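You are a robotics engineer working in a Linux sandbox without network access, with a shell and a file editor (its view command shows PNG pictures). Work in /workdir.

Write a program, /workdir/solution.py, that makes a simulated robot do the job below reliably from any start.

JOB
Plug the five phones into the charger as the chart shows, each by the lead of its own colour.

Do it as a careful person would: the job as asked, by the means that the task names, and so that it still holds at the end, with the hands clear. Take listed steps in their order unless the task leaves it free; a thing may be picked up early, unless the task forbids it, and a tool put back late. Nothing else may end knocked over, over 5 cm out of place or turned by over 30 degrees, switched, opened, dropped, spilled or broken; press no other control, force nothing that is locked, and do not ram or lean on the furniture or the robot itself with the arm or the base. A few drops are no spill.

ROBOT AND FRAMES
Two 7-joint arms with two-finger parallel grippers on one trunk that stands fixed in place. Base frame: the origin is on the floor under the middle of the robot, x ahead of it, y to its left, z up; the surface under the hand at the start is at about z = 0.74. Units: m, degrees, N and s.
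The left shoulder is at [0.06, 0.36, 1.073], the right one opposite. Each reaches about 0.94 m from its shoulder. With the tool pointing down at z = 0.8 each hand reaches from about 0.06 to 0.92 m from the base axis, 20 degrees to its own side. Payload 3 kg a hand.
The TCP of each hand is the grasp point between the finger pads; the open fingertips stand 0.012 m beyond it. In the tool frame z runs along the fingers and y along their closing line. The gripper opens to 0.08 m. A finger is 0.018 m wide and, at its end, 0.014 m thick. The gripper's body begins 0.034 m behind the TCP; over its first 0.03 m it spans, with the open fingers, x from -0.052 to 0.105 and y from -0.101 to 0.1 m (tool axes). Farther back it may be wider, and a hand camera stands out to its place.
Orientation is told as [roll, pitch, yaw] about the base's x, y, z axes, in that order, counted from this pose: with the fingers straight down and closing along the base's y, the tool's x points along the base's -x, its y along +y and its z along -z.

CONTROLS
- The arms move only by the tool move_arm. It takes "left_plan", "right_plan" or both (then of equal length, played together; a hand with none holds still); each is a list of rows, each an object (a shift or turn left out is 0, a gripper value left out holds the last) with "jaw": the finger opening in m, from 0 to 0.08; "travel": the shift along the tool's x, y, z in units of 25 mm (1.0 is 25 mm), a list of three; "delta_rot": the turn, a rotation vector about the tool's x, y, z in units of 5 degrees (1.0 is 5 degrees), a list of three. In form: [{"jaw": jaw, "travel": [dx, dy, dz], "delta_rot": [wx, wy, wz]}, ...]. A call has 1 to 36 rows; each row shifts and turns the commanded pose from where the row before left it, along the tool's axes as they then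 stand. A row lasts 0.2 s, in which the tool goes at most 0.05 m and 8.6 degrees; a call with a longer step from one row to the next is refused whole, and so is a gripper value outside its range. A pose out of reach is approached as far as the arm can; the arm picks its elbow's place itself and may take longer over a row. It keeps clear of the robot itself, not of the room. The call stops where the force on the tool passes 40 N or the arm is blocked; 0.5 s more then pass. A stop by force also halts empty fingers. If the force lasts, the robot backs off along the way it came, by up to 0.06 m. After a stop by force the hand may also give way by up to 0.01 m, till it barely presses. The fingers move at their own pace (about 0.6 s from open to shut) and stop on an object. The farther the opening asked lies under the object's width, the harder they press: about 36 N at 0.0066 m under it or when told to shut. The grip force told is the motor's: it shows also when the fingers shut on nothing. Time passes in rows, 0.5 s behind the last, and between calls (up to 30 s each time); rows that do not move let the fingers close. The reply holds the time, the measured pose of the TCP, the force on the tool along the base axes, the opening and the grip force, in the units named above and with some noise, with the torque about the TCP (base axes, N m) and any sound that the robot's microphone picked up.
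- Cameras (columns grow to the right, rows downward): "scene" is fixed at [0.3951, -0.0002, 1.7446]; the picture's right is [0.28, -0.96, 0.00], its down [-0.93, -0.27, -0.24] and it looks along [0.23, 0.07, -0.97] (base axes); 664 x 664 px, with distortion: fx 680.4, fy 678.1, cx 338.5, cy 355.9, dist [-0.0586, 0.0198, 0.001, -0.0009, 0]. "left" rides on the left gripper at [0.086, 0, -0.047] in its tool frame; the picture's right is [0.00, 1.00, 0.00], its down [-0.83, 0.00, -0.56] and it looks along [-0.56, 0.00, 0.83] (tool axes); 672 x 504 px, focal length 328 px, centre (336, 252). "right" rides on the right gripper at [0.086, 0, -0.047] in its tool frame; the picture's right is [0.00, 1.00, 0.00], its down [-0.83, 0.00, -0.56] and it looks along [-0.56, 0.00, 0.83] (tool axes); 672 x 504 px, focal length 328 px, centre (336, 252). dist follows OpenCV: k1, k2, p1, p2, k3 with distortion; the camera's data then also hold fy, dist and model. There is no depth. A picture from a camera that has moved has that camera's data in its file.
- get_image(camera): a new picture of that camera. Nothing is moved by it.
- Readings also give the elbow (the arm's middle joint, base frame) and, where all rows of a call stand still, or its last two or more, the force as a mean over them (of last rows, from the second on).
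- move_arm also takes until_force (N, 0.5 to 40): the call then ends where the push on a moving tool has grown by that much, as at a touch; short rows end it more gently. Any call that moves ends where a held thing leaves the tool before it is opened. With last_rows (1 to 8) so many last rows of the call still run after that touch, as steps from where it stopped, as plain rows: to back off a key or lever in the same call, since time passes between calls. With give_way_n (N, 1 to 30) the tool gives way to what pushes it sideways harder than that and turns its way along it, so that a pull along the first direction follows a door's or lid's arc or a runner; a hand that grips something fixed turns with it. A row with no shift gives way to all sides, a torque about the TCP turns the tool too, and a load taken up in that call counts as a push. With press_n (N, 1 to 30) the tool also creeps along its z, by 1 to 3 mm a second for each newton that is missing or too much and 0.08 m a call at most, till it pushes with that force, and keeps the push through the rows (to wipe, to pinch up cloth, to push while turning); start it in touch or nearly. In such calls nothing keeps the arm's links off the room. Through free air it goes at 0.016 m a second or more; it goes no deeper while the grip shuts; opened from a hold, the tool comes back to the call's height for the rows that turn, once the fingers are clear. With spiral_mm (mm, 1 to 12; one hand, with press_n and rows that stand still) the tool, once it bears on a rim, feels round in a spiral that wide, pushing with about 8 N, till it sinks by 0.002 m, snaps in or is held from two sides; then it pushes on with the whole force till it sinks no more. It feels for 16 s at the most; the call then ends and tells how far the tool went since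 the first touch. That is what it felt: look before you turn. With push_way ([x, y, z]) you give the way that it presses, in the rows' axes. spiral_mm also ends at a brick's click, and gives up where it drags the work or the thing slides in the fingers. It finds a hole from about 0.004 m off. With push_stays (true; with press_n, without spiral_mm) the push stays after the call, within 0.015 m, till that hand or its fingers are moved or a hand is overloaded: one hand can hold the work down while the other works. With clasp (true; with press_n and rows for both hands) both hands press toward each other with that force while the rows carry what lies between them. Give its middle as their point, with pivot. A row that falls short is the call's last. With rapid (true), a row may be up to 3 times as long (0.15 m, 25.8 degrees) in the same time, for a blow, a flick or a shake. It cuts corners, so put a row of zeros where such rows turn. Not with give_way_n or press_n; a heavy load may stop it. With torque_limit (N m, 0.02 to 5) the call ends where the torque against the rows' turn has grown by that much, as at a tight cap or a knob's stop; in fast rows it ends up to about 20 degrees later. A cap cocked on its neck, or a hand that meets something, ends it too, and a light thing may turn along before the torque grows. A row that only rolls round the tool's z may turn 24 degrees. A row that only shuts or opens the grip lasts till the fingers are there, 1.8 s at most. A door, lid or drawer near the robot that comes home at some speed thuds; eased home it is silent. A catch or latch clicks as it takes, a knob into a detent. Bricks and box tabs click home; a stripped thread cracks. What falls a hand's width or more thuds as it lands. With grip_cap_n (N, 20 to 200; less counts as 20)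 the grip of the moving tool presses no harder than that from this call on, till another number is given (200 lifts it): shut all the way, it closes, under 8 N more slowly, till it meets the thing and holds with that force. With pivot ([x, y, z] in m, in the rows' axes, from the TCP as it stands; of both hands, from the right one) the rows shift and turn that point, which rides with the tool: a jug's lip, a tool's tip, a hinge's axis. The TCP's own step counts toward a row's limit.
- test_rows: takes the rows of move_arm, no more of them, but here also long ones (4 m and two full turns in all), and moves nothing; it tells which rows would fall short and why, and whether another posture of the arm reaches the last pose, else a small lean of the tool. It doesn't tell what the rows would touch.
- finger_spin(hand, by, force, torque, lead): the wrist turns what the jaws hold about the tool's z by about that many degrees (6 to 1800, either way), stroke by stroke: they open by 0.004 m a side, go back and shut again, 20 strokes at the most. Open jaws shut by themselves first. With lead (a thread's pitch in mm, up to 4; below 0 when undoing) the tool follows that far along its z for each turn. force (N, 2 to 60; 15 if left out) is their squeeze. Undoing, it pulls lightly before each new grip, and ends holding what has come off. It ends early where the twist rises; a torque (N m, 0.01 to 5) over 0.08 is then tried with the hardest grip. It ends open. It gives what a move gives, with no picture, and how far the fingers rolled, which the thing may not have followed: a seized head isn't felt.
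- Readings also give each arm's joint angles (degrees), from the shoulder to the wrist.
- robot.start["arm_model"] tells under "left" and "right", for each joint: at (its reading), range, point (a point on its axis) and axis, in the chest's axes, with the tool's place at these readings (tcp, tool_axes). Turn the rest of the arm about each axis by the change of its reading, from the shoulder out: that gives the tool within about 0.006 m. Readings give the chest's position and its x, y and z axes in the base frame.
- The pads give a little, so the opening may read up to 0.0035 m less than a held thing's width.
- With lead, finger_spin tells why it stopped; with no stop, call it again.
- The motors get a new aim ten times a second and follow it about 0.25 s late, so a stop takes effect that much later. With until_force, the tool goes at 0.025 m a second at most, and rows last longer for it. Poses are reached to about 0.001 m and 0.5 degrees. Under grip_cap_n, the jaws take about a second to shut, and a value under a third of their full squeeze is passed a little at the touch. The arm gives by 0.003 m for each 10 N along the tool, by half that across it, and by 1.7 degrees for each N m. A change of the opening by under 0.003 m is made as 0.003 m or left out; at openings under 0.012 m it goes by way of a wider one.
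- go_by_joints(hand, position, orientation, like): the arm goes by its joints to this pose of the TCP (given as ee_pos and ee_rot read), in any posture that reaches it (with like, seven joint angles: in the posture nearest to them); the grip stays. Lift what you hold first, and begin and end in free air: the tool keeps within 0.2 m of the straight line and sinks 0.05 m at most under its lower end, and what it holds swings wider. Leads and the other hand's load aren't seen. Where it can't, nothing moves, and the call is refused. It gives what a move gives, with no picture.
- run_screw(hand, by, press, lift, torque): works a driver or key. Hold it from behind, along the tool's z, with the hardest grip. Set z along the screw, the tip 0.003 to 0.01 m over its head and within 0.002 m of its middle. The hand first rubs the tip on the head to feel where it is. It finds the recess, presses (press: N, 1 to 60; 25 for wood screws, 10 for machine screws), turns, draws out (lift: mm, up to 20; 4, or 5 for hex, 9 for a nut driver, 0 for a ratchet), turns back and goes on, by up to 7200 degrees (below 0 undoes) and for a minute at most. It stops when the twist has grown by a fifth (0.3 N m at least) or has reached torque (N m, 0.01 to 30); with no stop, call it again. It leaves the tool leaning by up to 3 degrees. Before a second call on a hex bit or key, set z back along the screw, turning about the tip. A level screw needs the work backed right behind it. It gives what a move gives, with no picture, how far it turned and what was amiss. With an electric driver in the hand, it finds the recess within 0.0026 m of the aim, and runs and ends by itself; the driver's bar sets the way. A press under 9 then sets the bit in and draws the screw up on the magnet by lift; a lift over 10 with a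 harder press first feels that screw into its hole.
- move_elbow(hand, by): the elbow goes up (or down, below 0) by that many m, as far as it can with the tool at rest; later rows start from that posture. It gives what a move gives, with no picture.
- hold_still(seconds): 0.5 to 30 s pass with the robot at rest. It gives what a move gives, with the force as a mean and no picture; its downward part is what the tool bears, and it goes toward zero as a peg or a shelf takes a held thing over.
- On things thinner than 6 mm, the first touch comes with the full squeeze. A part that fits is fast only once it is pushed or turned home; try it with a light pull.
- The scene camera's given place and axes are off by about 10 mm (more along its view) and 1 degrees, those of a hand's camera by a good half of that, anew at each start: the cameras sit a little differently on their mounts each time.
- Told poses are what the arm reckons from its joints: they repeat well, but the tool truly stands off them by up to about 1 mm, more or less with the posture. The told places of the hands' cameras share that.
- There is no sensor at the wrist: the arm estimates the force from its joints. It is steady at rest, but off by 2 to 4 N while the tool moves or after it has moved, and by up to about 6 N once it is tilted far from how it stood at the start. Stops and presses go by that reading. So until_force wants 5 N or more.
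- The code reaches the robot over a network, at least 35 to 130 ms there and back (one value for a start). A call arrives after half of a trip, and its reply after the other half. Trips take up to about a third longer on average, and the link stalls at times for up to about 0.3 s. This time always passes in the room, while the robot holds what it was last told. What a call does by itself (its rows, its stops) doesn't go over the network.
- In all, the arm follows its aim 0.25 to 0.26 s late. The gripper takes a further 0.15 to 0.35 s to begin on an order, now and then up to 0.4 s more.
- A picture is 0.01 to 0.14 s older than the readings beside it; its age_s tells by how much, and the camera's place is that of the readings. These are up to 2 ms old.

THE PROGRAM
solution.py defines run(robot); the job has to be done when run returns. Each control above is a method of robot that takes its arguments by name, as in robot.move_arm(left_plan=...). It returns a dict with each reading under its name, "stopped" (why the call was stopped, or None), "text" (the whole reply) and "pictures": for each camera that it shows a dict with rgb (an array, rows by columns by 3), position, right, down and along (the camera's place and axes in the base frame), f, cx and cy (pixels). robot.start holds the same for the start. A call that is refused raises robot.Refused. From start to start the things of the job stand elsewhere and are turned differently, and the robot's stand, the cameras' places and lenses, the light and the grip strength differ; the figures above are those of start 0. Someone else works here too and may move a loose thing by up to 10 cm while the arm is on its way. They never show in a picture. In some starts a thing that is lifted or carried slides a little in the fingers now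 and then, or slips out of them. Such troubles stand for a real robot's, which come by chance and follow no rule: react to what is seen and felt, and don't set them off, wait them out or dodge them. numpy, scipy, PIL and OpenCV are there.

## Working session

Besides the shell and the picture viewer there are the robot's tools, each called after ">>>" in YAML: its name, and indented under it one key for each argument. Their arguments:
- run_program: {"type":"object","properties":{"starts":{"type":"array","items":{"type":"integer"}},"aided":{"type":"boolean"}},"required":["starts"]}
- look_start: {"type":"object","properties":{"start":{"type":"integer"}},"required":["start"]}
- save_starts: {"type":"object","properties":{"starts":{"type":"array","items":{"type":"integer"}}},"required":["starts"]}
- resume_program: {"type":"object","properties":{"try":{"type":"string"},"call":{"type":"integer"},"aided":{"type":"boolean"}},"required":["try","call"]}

Start 0 reads:
clock: 0.0
left_ee_pos: [0.5786, 0.3117, 1.0891]
left_ee_rot: [0.0, 0.0, -0.1]
left_wrist_force: [0.0, 0.0, 0.0]
left_ft_torque: [0.0, 0.0, 0.0]
left_finger_gap: 0.08
left_grasp_force: 0.1
left_joint angles: [2.0, -5.3, 3.3, 122.0, 0.3, 63.3, 4.9]
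left_elbow: [0.1119, 0.354, 1.3951]
right_ee_pos: [0.5661, -0.2402, 1.014]
right_ee_rot: [0.0, 0.1, 0.0]
right_wrist_force: [0.0, 0.0, 0.0]
right_ft_torque: [0.0, 0.0, 0.0]
right_finger_gap: 0.08
right_grasp_force: 0.1
right_joint angles: [8.4, -0.9, 4.9, 128.5, 0.1, 52.4, 13.2]
right_elbow: [0.136, -0.3419, 1.39]
chest position: [0.0002, 0.0, 1.0731]
chest axes: [[1.0, 0.0004, 0.0], [-0.0004, 1.0, 0.0], [0.0, 0.0, 1.0]]
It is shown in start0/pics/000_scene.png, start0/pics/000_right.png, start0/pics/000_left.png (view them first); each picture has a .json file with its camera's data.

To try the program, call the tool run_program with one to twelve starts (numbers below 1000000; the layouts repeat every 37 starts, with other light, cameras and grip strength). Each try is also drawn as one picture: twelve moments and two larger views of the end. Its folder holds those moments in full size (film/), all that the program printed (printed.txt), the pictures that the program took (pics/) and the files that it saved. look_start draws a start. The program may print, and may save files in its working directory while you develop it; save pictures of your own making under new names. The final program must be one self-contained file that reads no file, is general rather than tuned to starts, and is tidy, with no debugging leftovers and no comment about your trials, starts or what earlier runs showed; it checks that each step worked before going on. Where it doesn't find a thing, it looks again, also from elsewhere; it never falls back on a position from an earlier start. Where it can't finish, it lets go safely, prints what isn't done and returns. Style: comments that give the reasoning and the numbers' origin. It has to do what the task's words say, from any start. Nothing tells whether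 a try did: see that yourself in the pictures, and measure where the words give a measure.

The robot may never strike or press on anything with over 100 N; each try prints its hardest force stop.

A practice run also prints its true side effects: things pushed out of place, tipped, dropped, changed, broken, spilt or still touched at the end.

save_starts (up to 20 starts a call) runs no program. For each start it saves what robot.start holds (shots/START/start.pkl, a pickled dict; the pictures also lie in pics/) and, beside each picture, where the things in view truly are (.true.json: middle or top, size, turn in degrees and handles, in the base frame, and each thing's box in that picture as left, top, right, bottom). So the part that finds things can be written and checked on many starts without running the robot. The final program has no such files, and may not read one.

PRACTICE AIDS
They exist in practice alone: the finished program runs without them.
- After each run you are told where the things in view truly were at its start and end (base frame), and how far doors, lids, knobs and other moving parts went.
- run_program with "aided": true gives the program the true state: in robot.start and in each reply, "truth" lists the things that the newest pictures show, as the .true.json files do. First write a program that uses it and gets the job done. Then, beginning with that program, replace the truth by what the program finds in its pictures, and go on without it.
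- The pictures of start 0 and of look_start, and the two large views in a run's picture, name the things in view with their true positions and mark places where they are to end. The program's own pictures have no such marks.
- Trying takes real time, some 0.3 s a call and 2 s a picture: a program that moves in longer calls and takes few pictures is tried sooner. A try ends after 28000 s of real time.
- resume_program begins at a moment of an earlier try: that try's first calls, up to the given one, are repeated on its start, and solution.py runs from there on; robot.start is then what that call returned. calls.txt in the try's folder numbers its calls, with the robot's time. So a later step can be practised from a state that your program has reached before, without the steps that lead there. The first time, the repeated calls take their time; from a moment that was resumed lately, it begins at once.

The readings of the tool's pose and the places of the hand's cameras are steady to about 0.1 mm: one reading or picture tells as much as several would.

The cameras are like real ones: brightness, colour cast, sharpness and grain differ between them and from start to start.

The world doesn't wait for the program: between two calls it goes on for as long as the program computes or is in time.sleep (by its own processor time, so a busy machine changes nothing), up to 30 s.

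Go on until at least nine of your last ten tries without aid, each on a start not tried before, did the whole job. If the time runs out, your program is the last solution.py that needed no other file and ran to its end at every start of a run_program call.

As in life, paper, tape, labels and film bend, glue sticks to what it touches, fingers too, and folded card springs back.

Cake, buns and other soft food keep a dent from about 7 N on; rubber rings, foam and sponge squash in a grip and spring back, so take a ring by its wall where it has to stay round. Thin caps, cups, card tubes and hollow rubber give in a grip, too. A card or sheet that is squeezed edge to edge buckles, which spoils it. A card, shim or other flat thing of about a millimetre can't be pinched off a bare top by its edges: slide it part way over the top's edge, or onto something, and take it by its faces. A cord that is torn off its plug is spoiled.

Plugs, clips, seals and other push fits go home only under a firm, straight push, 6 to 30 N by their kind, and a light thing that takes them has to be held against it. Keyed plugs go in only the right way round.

```bash
cd /workdir; ls -laR . | head -50; nproc; free -g; cat start0/pics/*.json
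```

```text
.:
total 16
drwxr-xr-x  4 agent agent 4096 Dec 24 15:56 .
drwxr-xr-x 22 root  root  4096 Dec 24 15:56 ..
drwxr-xr-x  2 agent agent 4096 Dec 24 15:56 pics
drwxr-xr-x  3 agent agent 4096 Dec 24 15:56 start0

./pics:
total 8
drwxr-xr-x 2 agent agent 4096 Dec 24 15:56 .
drwxr-xr-x 4 agent agent 4096 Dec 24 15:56 ..

./start0:
total 12
drwxr-xr-x 3 agent agent 4096 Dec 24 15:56 .
drwxr-xr-x 4 agent agent 4096 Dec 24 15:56 ..
drwxr-xr-x 2 agent agent 4096 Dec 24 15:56 pics

./start0/pics:
total 1664
drwxr-xr-x 2 agent agent   4096 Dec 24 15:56 .
drwxr-xr-x 3 agent agent   4096 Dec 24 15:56 ..
-rw-r--r-- 1 agent agent    196 Jan  1  1970 000_left.json
-rw-r--r-- 1 agent agent 524709 Jan  1  1970 000_left.png
-rw-r--r-- 1 agent agent    197 Jan  1  1970 000_right.json
-rw-r--r-- 1 agent agent 517814 Jan  1  1970 000_right.png
-rw-r--r-- 1 agent agent    277 Jan  1  1970 000_scene.json
-rw-r--r-- 1 agent agent 632254 Jan  1  1970 000_scene.png
2
               total        used        free      shared  buff/cache   available
Mem:               3           0           3           0           0           3
Swap:              0           0           0
{"position": [0.4923, 0.3122, 1.1362], "right": [0.0026, 1.0, -0.002], "down": [0.8265, -0.0011, 0.5628], "along": [0.5628, -0.0031, -0.8265], "f": 327.5, "cx": 336.0, "cy": 252.0, "age_s": 0.094}{"position": [0.4798, -0.2409, 1.0611], "right": [0.0004, 1.0, -0.0017], "down": [0.8275, 0.0008, 0.5615], "along": [0.5615, -0.0017, -0.8275], "f": 327.5, "cx": 336.0, "cy": 252.0, "age_s": 0.068}{"position": [0.3951, -0.0002, 1.7446], "right": [0.2796, -0.9601, 0.0], "down": [-0.9326, -0.2716, -0.2377], "along": [0.2282, 0.0665, -0.9713], "f": 680.4, "cx": 338.5, "cy": 355.9, "fy": 678.1, "dist": [-0.0586, 0.0198, 0.001, -0.0009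, 0], "model": "radial", "age_s": 0.088}
```

View /workdir/start0/pics/000_scene.png

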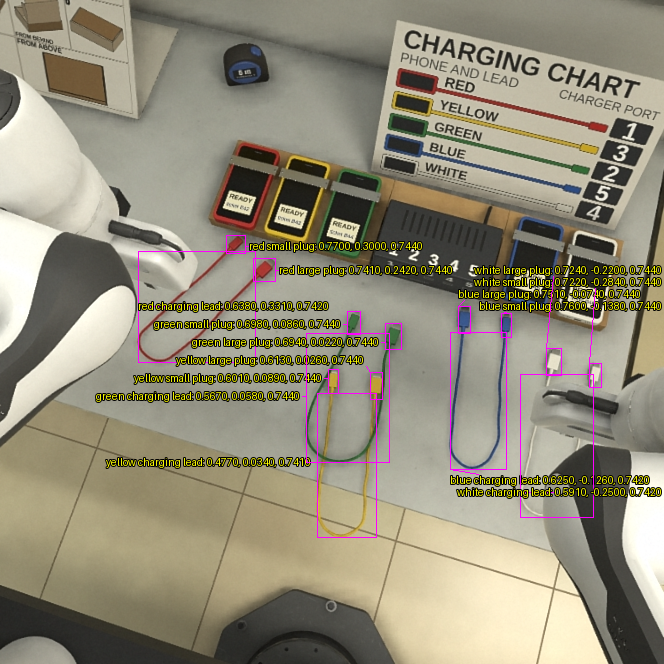

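View /workdir/start0/pics/000_right.png

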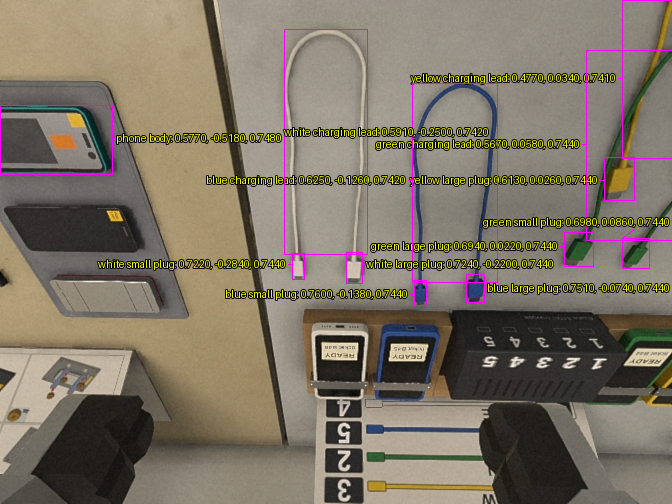

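View /workdir/start0/pics/000_left.png

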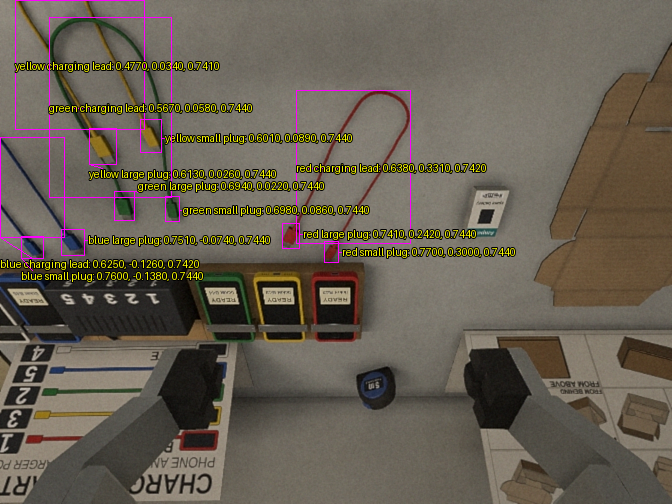

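>>> save_starts:
  starts: [0,1,2,3,4,5,6,7,8,9,10,11,12,13,14,15,16,17,18,19]

```text
shots/0: start.pkl, pics/000_scene.true.json, pics/000_right.true.json, pics/000_left.true.json
shots/1: start.pkl, pics/000_scene.true.json, pics/000_right.true.json, pics/000_left.true.json
shots/2: start.pkl, pics/000_scene.true.json, pics/000_right.true.json, pics/000_left.true.json
shots/3: start.pkl, pics/000_scene.true.json, pics/000_right.true.json, pics/000_left.true.json
shots/4: start.pkl, pics/000_scene.true.json, pics/000_right.true.json, pics/000_left.true.json
shots/5: start.pkl, pics/000_scene.true.json, pics/000_right.true.json, pics/000_left.true.json
shots/6: start.pkl, pics/000_scene.true.json, pics/000_right.true.json, pics/000_left.true.json
shots/7: start.pkl, pics/000_scene.true.json, pics/000_right.true.json, pics/000_left.true.json
shots/8: start.pkl, pics/000_scene.true.json, pics/000_right.true.json, pics/000_left.true.json
shots/9: start.pkl, pics/000_scene.true.json, pics/000_right.true.json, pics/000_left.true.json
shots/10: start.pkl, pics/000_scene.true.json, pics/000_right.true.json, pics/000_left.true.json
shots/11: start.pkl, pics/000_scene.true.json, pics/000_right.true.json, pics/000_left.true.json
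shots/12: start.pkl, pics/000_scene.true.json, pics/000_right.true.json, pics/000_left.true.json
shots/13: start.pkl, pics/000_scene.true.json, pics/000_right.true.json, pics/000_left.true.json
shots/14: start.pkl, pics/000_scene.true.json, pics/000_right.true.json, pics/000_left.true.json
shots/15: start.pkl, pics/000_scene.true.json, pics/000_right.true.json, pics/000_left.true.json
shots/16: start.pkl, pics/000_scene.true.json, pics/000_right.true.json, pics/000_left.true.json
shots/17: start.pkl, pics/000_scene.true.json, pics/000_right.true.json, pics/000_left.true.json
shots/18: start.pkl, pics/000_scene.true.json, pics/000_right.true.json, pics/000_left.true.json
shots/19: start.pkl, pics/000_scene.true.json, pics/000_right.true.json, pics/000_left.true.json
```

```bash
cd /workdir; ls -R shots | head -40; python3 -c "
import sys,cv2,scipy,numpy,PIL;print(sys.version,cv2.__version__,scipy.__version__,numpy.__version__,PIL.__version__)"; pip list 2>/dev/null; fc-list | head -30
```

```text
shots:
0
1
10
11
12
13
14
15
16
17
18
19
2
3
4
5
6
7
8
9

shots/0:
pics
start.pkl

shots/0/pics:
000_left.json
000_left.png
000_left.true.json
000_right.json
000_right.png
000_right.true.json
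000_scene.json
000_scene.png
000_scene.true.json

shots/1:
pics
start.pkl
3.13.15 (main, Aug  5 2026, 12:25:43) [GCC 15.3.0] 4.12.0 1.16.1 2.3.5 12.3.0bash: fc-list: command not found
```

>>> save_starts:
  starts: [20,21,22,23,24,25,26,27,28,29,30,31,32,33,34,35,36]

```text
shots/20: start.pkl, pics/000_scene.true.json, pics/000_right.true.json, pics/000_left.true.json
shots/21: start.pkl, pics/000_scene.true.json, pics/000_right.true.json, pics/000_left.true.json
shots/22: start.pkl, pics/000_scene.true.json, pics/000_right.true.json, pics/000_left.true.json
shots/23: start.pkl, pics/000_scene.true.json, pics/000_right.true.json, pics/000_left.true.json
shots/24: start.pkl, pics/000_scene.true.json, pics/000_right.true.json, pics/000_left.true.json
shots/25: start.pkl, pics/000_scene.true.json, pics/000_right.true.json, pics/000_left.true.json
shots/26: start.pkl, pics/000_scene.true.json, pics/000_right.true.json, pics/000_left.true.json
shots/27: start.pkl, pics/000_scene.true.json, pics/000_right.true.json, pics/000_left.true.json
shots/28: start.pkl, pics/000_scene.true.json, pics/000_right.true.json, pics/000_left.true.json
shots/29: start.pkl, pics/000_scene.true.json, pics/000_right.true.json, pics/000_left.true.json
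shots/30: start.pkl, pics/000_scene.true.json, pics/000_right.true.json, pics/000_left.true.json
shots/31: start.pkl, pics/000_scene.true.json, pics/000_right.true.json, pics/000_left.true.json
shots/32: start.pkl, pics/000_scene.true.json, pics/000_right.true.json, pics/000_left.true.json
shots/33: start.pkl, pics/000_scene.true.json, pics/000_right.true.json, pics/000_left.true.json
shots/34: start.pkl, pics/000_scene.true.json, pics/000_right.true.json, pics/000_left.true.json
shots/35: start.pkl, pics/000_scene.true.json, pics/000_right.true.json, pics/000_left.true.json
shots/36: start.pkl, pics/000_scene.true.json, pics/000_right.true.json, pics/000_left.true.json
```

```bash
cd /workdir; python3 -c "
import pickle,json
s=pickle.load(open('shots/0/start.pkl','rb'))
for k,v in s.items():
    if k=='pictures':
        for c,p in v.items(): print(c,{a:(b if a!='rgb' else b.shape) for a,b in p.items()})
    else: print(k,repr(v))
for c in ['scene','left','right']:
    print(c)
    t=json.load(open(f'shots/0/pics/000_{c}.true.json'))
    if isinstance(t,list):
        for x in t: print(x)
    else: print(json.dumps(t))
"
```

```text
stopped None
text 'clock: 0.0\nleft_ee_pos: [0.5786, 0.3117, 1.0891]\nleft_ee_rot: [0.0, 0.0, -0.1]\nleft_wrist_force: [0.0, 0.0, 0.0]\nleft_ft_torque: [0.0, 0.0, 0.0]\nleft_finger_gap: 0.08\nleft_grasp_force: 0.1\nleft_joint angles: [2.0, -5.3, 3.3, 122.0, 0.3, 63.3, 4.9]\nleft_elbow: [0.1119, 0.354, 1.3951]\nright_ee_pos: [0.5661, -0.2402, 1.014]\nright_ee_rot: [0.0, 0.1, 0.0]\nright_wrist_force: [0.0, 0.0, 0.0]\nright_ft_torque: [0.0, 0.0, 0.0]\nright_finger_gap: 0.08\nright_grasp_force: 0.1\nright_joint angles: [8.4, -0.9, 4.9, 128.5, 0.1, 52.4, 13.2]\nright_elbow: [0.136, -0.3419, 1.39]\nchest position: [0.0002, 0.0, 1.0731]\nchest axes: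 [[1.0, 0.0004, 0.0], [-0.0004, 1.0, 0.0], [0.0, 0.0, 1.0]]'
clock 0.0
left_ee_pos [0.5786, 0.3117, 1.0891]
left_ee_rot [0.0, 0.0, -0.1]
left_wrist_force [0.0, 0.0, 0.0]
left_ft_torque [0.0, 0.0, 0.0]
left_finger_gap 0.08
left_grasp_force 0.1
left_joint angles [2.0, -5.3, 3.3, 122.0, 0.3, 63.3, 4.9]
left_elbow [0.1119, 0.354, 1.3951]
right_ee_pos [0.5661, -0.2402, 1.014]
right_ee_rot [0.0, 0.1, 0.0]
right_wrist_force [0.0, 0.0, 0.0]
right_ft_torque [0.0, 0.0, 0.0]
right_finger_gap 0.08
right_grasp_force 0.1
right_joint angles [8.4, -0.9, 4.9, 128.5, 0.1, 52.4, 13.2]
right_elbow [0.136, -0.3419, 1.39]
chest position [0.0002, 0.0, 1.0731]
chest axes [[1.0, 0.0004, 0.0], [-0.0004, 1.0, 0.0], [0.0, 0.0, 1.0]]
scene {'position': array([ 3.9510e-01, -2.0000e-04,  1.7446e+00]), 'right': array([ 0.2796, -0.9601,  0.    ]), 'down': array([-0.9326, -0.2716, -0.2377]), 'along': array([ 0.2282,  0.0665, -0.9713]), 'f': 680.4, 'cx': 338.5, 'cy': 355.9, 'fy': 678.1, 'dist': array([-0.0586,  0.0198,  0.001 , -0.0009,  0.    ]), 'model': 'radial', 'age_s': 0.088, 'rgb': (664, 664, 3)}
right {'position': array([ 0.4798, -0.2409,  1.0611]), 'right': array([ 4.0e-04,  1.0e+00, -1.7e-03]), 'down': array([8.275e-01, 8.000e-04, 5.615e-01]), 'along': array([ 0.5615, -0.0017, -0.8275]), 'f': 327.5, 'cx': 336.0, 'cy': 252.0, 'age_s': 0.068, 'rgb': (504, 672, 3)}
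left {'position': array([0.4923, 0.3122, 1.1362]), 'right': array([ 0.0026,  1.    , -0.002 ]), 'down': array([ 0.8265, -0.0011,  0.5628]), 'along': array([ 0.5628, -0.0031, -0.8265]), 'f': 327.5, 'cx': 336.0, 'cy': 252.0, 'age_s': 0.094, 'rgb': (504, 672, 3)}
arm_model {'left': {'at': [1.97, -5.33, 3.26, 122.05, 0.35, 63.25, 4.91], 'range': [[-164.0, 164.0], [-99.0, 99.0], [-164.0, 164.0], [6.0, 174.0], [-164.0, 164.0], [-33.0, 179.0], [-209.0, 119.0]], 'point': [[0.06, 0.36, 0.0], [0.06, 0.36, 0.0], [0.0307, 0.361, 0.3146], [0.1125, 0.3535, 0.3223], [0.491, 0.3194, 0.2233], [0.491, 0.3194, 0.2233], [0.5787, 0.3116, 0.1163]], 'axis': [[0.0, 0.0, -1.0], [0.0344, 0.9994, 0.0], [0.0928, -0.0032, -0.9957], [0.091, 0.9958, 0.0053], [-0.8897, 0.0789, 0.4497], [0.0883, 0.9961, -0.0001], [-0.0004, 0.0002, 1.0]], 'slides': [False, False, False, False, False, False, False], 'tcp': [0.5788, 0.3116, 0.0163], 'tool_axes': [[-1.0, 0.0027, -0.0004], [0.0027, 1.0, -0.0002], [0.0004, -0.0002, -1.0]]}, 'right': {'at': [8.42, -0.88, 4.87, 128.52, 0.11, 52.42, 13.24], 'range': [[-164.0, 164.0], [-99.0, 99.0], [-164.0, 164.0], [6.0, 174.0], [-164.0, 164.0], [-33.0, 179.0], [-209.0, 119.0]], 'point': [[0.06, -0.36, 0.0], [0.06, -0.36, 0.0], [0.0552, -0.3607, 0.316], [0.1355, -0.3417, 0.3172], [0.4805, -0.2605, 0.148], [0.4805, -0.2605, 0.148], [0.566, -0.2404, 0.0409]], 'axis': [[0.0, 0.0, 1.0], [-0.1464, 0.9892, 0.0], [-0.0152, -0.0022, 0.9999], [-0.2298, 0.9732, -0.0013], [0.7708, 0.1812, -0.6108], [-0.2287, 0.9735, 0.0002], [-0.0012, 0.0, -1.0]], 'slides': [False, False, False, False, False, False, False], 'tcp': [0.5659, -0.2404, -0.0591], 'tool_axes': [[-1.0, 0.0005, 0.0012], [0.0005, 1.0, 0.0], [-0.0012, 0.0, -1.0]]}}
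scene
{"time_s": 0.0, "things": [{"name": "red charging lead", "centre": [0.638, 0.331, 0.742], "corners": [[0.552, 0.351, 0.742], [0.719, 0.254, 0.744], [0.75, 0.31, 0.744], [0.572, 0.393, 0.742]], "top_z": 0.744, "box": [138, 251, 255, 362]}, {"name": "red small plug", "centre": [0.77, 0.3, 0.744], "size": [0.013, 0.008, 0.028], "yaw": -117.0, "tilt": 90, "foot_top_z": [0.74, 0.748], "box": [226, 235, 245, 253]}, {"name": "red large plug", "centre": [0.741, 0.242, 0.744], "size": [0.017, 0.009, 0.033], "yaw": -117.0, "tilt": 90, "foot_top_z": [0.74, 0.749], "box": [253, 258, 275, 281]}, {"name": "yellow charging lead", "centre": [0.477, 0.034, 0.741], "corners": [[0.391, 0.042, 0.737], [0.4, -0.006, 0.738], [0.589, 0.022, 0.744], [0.579, 0.085, 0.744]], "top_z": 0.744, "box": [317, 393, 376, 537]}, {"name": "yellow small plug", "centre": [0.601, 0.089, 0.744], "size": [0.013, 0.008, 0.028], "yaw": -80.0, "tilt": 90, "foot_top_z": [0.74, 0.748], "box": [328, 369, 338, 393]}, {"name": "yellow large plug", "centre": [0.613, 0.026, 0.744], "size": [0.017, 0.009, 0.033], "yaw": -80.0, "tilt": 90, "foot_top_z": [0.74, 0.749], "box": [370, 372, 382, 399]}, {"name": "green charging lead", "centre": [0.567, 0.058, 0.744], "corners": [[0.496, 0.024, 0.746], [0.669, 0.024, 0.744], [0.676, 0.088, 0.744], [0.498, 0.095, 0.744]], "top_z": 0.746, "box": [306, 333, 389, 462]}, {"name": "green small plug", "centre": [0.698, 0.086, 0.744], "size": [0.013, 0.008, 0.028], "yaw": -94.0, "tilt": 90, "foot_top_z": [0.74, 0.748], "box": [347, 311, 360, 334]}, {"name": "green large plug", "centre": [0.694, 0.022, 0.744], "size": [0.017, 0.009, 0.033], "yaw": -94.0, "tilt": 90, "foot_top_z": [0.74, 0.749], "box": [385, 323, 401, 349]}, {"name": "blue charging lead", "centre": [0.625, -0.126, 0.742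], "corners": [[0.539, -0.113, 0.742], [0.546, -0.16, 0.742], [0.738, -0.141, 0.744], [0.726, -0.078, 0.744]], "top_z": 0.744, "box": [450, 332, 506, 469]}, {"name": "blue small plug", "centre": [0.76, -0.138, 0.744], "size": [0.013, 0.008, 0.028], "yaw": -81.0, "tilt": 90, "foot_top_z": [0.74, 0.748], "box": [501, 313, 511, 337]}, {"name": "blue large plug", "centre": [0.751, -0.074, 0.744], "size": [0.017, 0.009, 0.033], "yaw": -81.0, "tilt": 90, "foot_top_z": [0.74, 0.749], "box": [458, 306, 470, 333]}, {"name": "white charging lead", "centre": [0.591, -0.25, 0.742], "corners": [[0.504, -0.225, 0.742], [0.502, -0.269, 0.742], [0.7, -0.284, 0.744], [0.699, -0.22, 0.744]], "top_z": 0.744, "box": [520, 374, 593, 517]}, {"name": "white small plug", "centre": [0.722, -0.284, 0.744], "size": [0.013, 0.008, 0.028], "yaw": -91.0, "tilt": 90, "foot_top_z": [0.74, 0.748], "box": [589, 363, 601, 387]}, {"name": "white large plug", "centre": [0.724, -0.22, 0.744], "size": [0.017, 0.009, 0.033], "yaw": -91.0, "tilt": 90, "foot_top_z": [0.74, 0.749], "box": [546, 348, 561, 375]}, {"name": "phone body", "centre": [0.577, -0.518, 0.748], "size": [0.126, 0.058, 0.009], "yaw": -90.0, "tilt": 0, "foot_top_z": [0.743, 0.752]}]}
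left
{"time_s": 0.0, "things": [{"name": "red charging lead", "centre": [0.638, 0.331, 0.742], "corners": [[0.552, 0.351, 0.742], [0.719, 0.254, 0.744], [0.75, 0.31, 0.744], [0.572, 0.393, 0.742]], "top_z": 0.744, "box": [296, 90, 410, 243]}, {"name": "red small plug", "centre": [0.77, 0.3, 0.744], "size": [0.013, 0.008, 0.028], "yaw": -117.0, "tilt": 90, "foot_top_z": [0.74, 0.748], "box": [324, 241, 338, 262]}, {"name": "red large plug", "centre": [0.741, 0.242, 0.744], "size": [0.017, 0.009, 0.033], "yaw": -117.0, "tilt": 90, "foot_top_z": [0.74, 0.749], "box": [282, 223, 299, 248]}, {"name": "yellow charging lead", "centre": [0.477, 0.034, 0.741], "corners": [[0.391, 0.042, 0.737], [0.4, -0.006, 0.738], [0.589, 0.022, 0.744], [0.579, 0.085, 0.744]], "top_z": 0.744, "box": [15, 0, 144, 129]}, {"name": "yellow small plug", "centre": [0.601, 0.089, 0.744], "size": [0.013, 0.008, 0.028], "yaw": -80.0, "tilt": 90, "foot_top_z": [0.74, 0.748], "box": [140, 119, 161, 152]}, {"name": "yellow large plug", "centre": [0.613, 0.026, 0.744], "size": [0.017, 0.009, 0.033], "yaw": -80.0, "tilt": 90, "foot_top_z": [0.74, 0.749], "box": [89, 128, 116, 164]}, {"name": "green charging lead", "centre": [0.567, 0.058, 0.744], "corners": [[0.496, 0.024, 0.746], [0.669, 0.024, 0.744], [0.676, 0.088, 0.744], [0.498, 0.095, 0.744]], "top_z": 0.746, "box": [49, 17, 171, 197]}, {"name": "green small plug", "centre": [0.698, 0.086, 0.744], "size": [0.013, 0.008, 0.028], "yaw": -94.0, "tilt": 90, "foot_top_z": [0.74, 0.748], "box": [165, 196, 179, 221]}, {"name": "green large plug", "centre": [0.694, 0.022, 0.744], "size": [0.017, 0.009, 0.033], "yaw": -94.0, "tilt": 90, "foot_top_z": [0.74, 0.749], "box": [114, 191, 134, 220]}, {"name": "blue charging lead", "centre": [0.625, -0.126, 0.742], "corners":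 [[0.539, -0.113, 0.742], [0.546, -0.16, 0.742], [0.738, -0.141, 0.744], [0.726, -0.078, 0.744]], "top_z": 0.744, "box": [0, 137, 64, 237]}, {"name": "blue small plug", "centre": [0.76, -0.138, 0.744], "size": [0.013, 0.008, 0.028], "yaw": -81.0, "tilt": 90, "foot_top_z": [0.74, 0.748], "box": [21, 236, 43, 258]}, {"name": "blue large plug", "centre": [0.751, -0.074, 0.744], "size": [0.017, 0.009, 0.033], "yaw": -81.0, "tilt": 90, "foot_top_z": [0.74, 0.749], "box": [61, 229, 84, 255]}, {"name": "white charging lead", "centre": [0.591, -0.25, 0.742], "corners": [[0.504, -0.225, 0.742], [0.502, -0.269, 0.742], [0.7, -0.284, 0.744], [0.699, -0.22, 0.744]], "top_z": 0.744}, {"name": "white small plug", "centre": [0.722, -0.284, 0.744], "size": [0.013, 0.008, 0.028], "yaw": -91.0, "tilt": 90, "foot_top_z": [0.74, 0.748]}, {"name": "white large plug", "centre": [0.724, -0.22, 0.744], "size": [0.017, 0.009, 0.033], "yaw": -91.0, "tilt": 90, "foot_top_z": [0.74, 0.749]}, {"name": "phone body", "centre": [0.577, -0.518, 0.748], "size": [0.126, 0.058, 0.009], "yaw": -90.0, "tilt": 0, "foot_top_z": [0.743, 0.752]}]}
right
{"time_s": 0.0, "things": [{"name": "red charging lead", "centre": [0.638, 0.331, 0.742], "corners": [[0.552, 0.351, 0.742], [0.719, 0.254, 0.744], [0.75, 0.31, 0.744], [0.572, 0.393, 0.742]], "top_z": 0.744}, {"name": "red small plug", "centre": [0.77, 0.3, 0.744], "size": [0.013, 0.008, 0.028], "yaw": -117.0, "tilt": 90, "foot_top_z": [0.74, 0.748]}, {"name": "red large plug", "centre": [0.741, 0.242, 0.744], "size": [0.017, 0.009, 0.033], "yaw": -117.0, "tilt": 90, "foot_top_z": [0.74, 0.749]}, {"name": "yellow charging lead", "centre": [0.477, 0.034, 0.741], "corners": [[0.391, 0.042, 0.737], [0.4, -0.006, 0.738], [0.589, 0.022, 0.744], [0.579, 0.085, 0.744]],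 "top_z": 0.744, "box": [622, 0, 672, 158]}, {"name": "yellow small plug", "centre": [0.601, 0.089, 0.744], "size": [0.013, 0.008, 0.028], "yaw": -80.0, "tilt": 90, "foot_top_z": [0.74, 0.748]}, {"name": "yellow large plug", "centre": [0.613, 0.026, 0.744], "size": [0.017, 0.009, 0.033], "yaw": -80.0, "tilt": 90, "foot_top_z": [0.74, 0.749], "box": [604, 157, 634, 200]}, {"name": "green charging lead", "centre": [0.567, 0.058, 0.744], "corners": [[0.496, 0.024, 0.746], [0.669, 0.024, 0.744], [0.676, 0.088, 0.744], [0.498, 0.095, 0.744]], "top_z": 0.746, "box": [586, 50, 672, 240]}, {"name": "green small plug", "centre": [0.698, 0.086, 0.744], "size": [0.013, 0.008, 0.028], "yaw": -94.0, "tilt": 90, "foot_top_z": [0.74, 0.748], "box": [622, 238, 649, 268]}, {"name": "green large plug", "centre": [0.694, 0.022, 0.744], "size": [0.017, 0.009, 0.033], "yaw": -94.0, "tilt": 90, "foot_top_z": [0.74, 0.749], "box": [564, 232, 593, 266]}, {"name": "blue charging lead", "centre": [0.625, -0.126, 0.742], "corners": [[0.539, -0.113, 0.742], [0.546, -0.16, 0.742], [0.738, -0.141, 0.744], [0.726, -0.078, 0.744]], "top_z": 0.744, "box": [412, 83, 497, 282]}, {"name": "blue small plug", "centre": [0.76, -0.138, 0.744], "size": [0.013, 0.008, 0.028], "yaw": -81.0, "tilt": 90, "foot_top_z": [0.74, 0.748], "box": [414, 280, 426, 305]}, {"name": "blue large plug", "centre": [0.751, -0.074, 0.744], "size": [0.017, 0.009, 0.033], "yaw": -81.0, "tilt": 90, "foot_top_z": [0.74, 0.749], "box": [466, 274, 484, 302]}, {"name": "white charging lead", "centre": [0.591, -0.25, 0.742], "corners": [[0.504, -0.225, 0.742], [0.502, -0.269, 0.742], [0.7, -0.284, 0.744], [0.699, -0.22, 0.744]], "top_z": 0.744, "box": [284, 29, 367, 254]}, {"name": "white small plug", "centre": [0.722, -0.284, 0.744], "size":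 [0.013, 0.008, 0.028], "yaw": -91.0, "tilt": 90, "foot_top_z": [0.74, 0.748], "box": [292, 253, 304, 279]}, {"name": "white large plug", "centre": [0.724, -0.22, 0.744], "size": [0.017, 0.009, 0.033], "yaw": -91.0, "tilt": 90, "foot_top_z": [0.74, 0.749], "box": [346, 252, 362, 283]}, {"name": "phone body", "centre": [0.577, -0.518, 0.748], "size": [0.126, 0.058, 0.009], "yaw": -90.0, "tilt": 0, "foot_top_z": [0.743, 0.752], "box": [0, 105, 112, 174]}]}
```

```bash
cd /workdir; mkdir -p v; python3 -c "
import cv2,numpy as np
for k in range(0,37,6):
    ims=[]
    for s in range(k,k+6):
        if s<37:
            im=cv2.imread(f'shots/{s}/pics/000_scene.png'); cv2.putText(im,str(s),(10,650),0,1,(0,0,255),2)
        else: im=np.zeros((664,664,3),np.uint8)
        ims.append(im)
    cv2.imwrite(f'v/m{k}.jpg',np.vstack([np.hstack(ims[:3]),np.hstack(ims[3:])]),[1,90])
"
```

```text
(no output)
```

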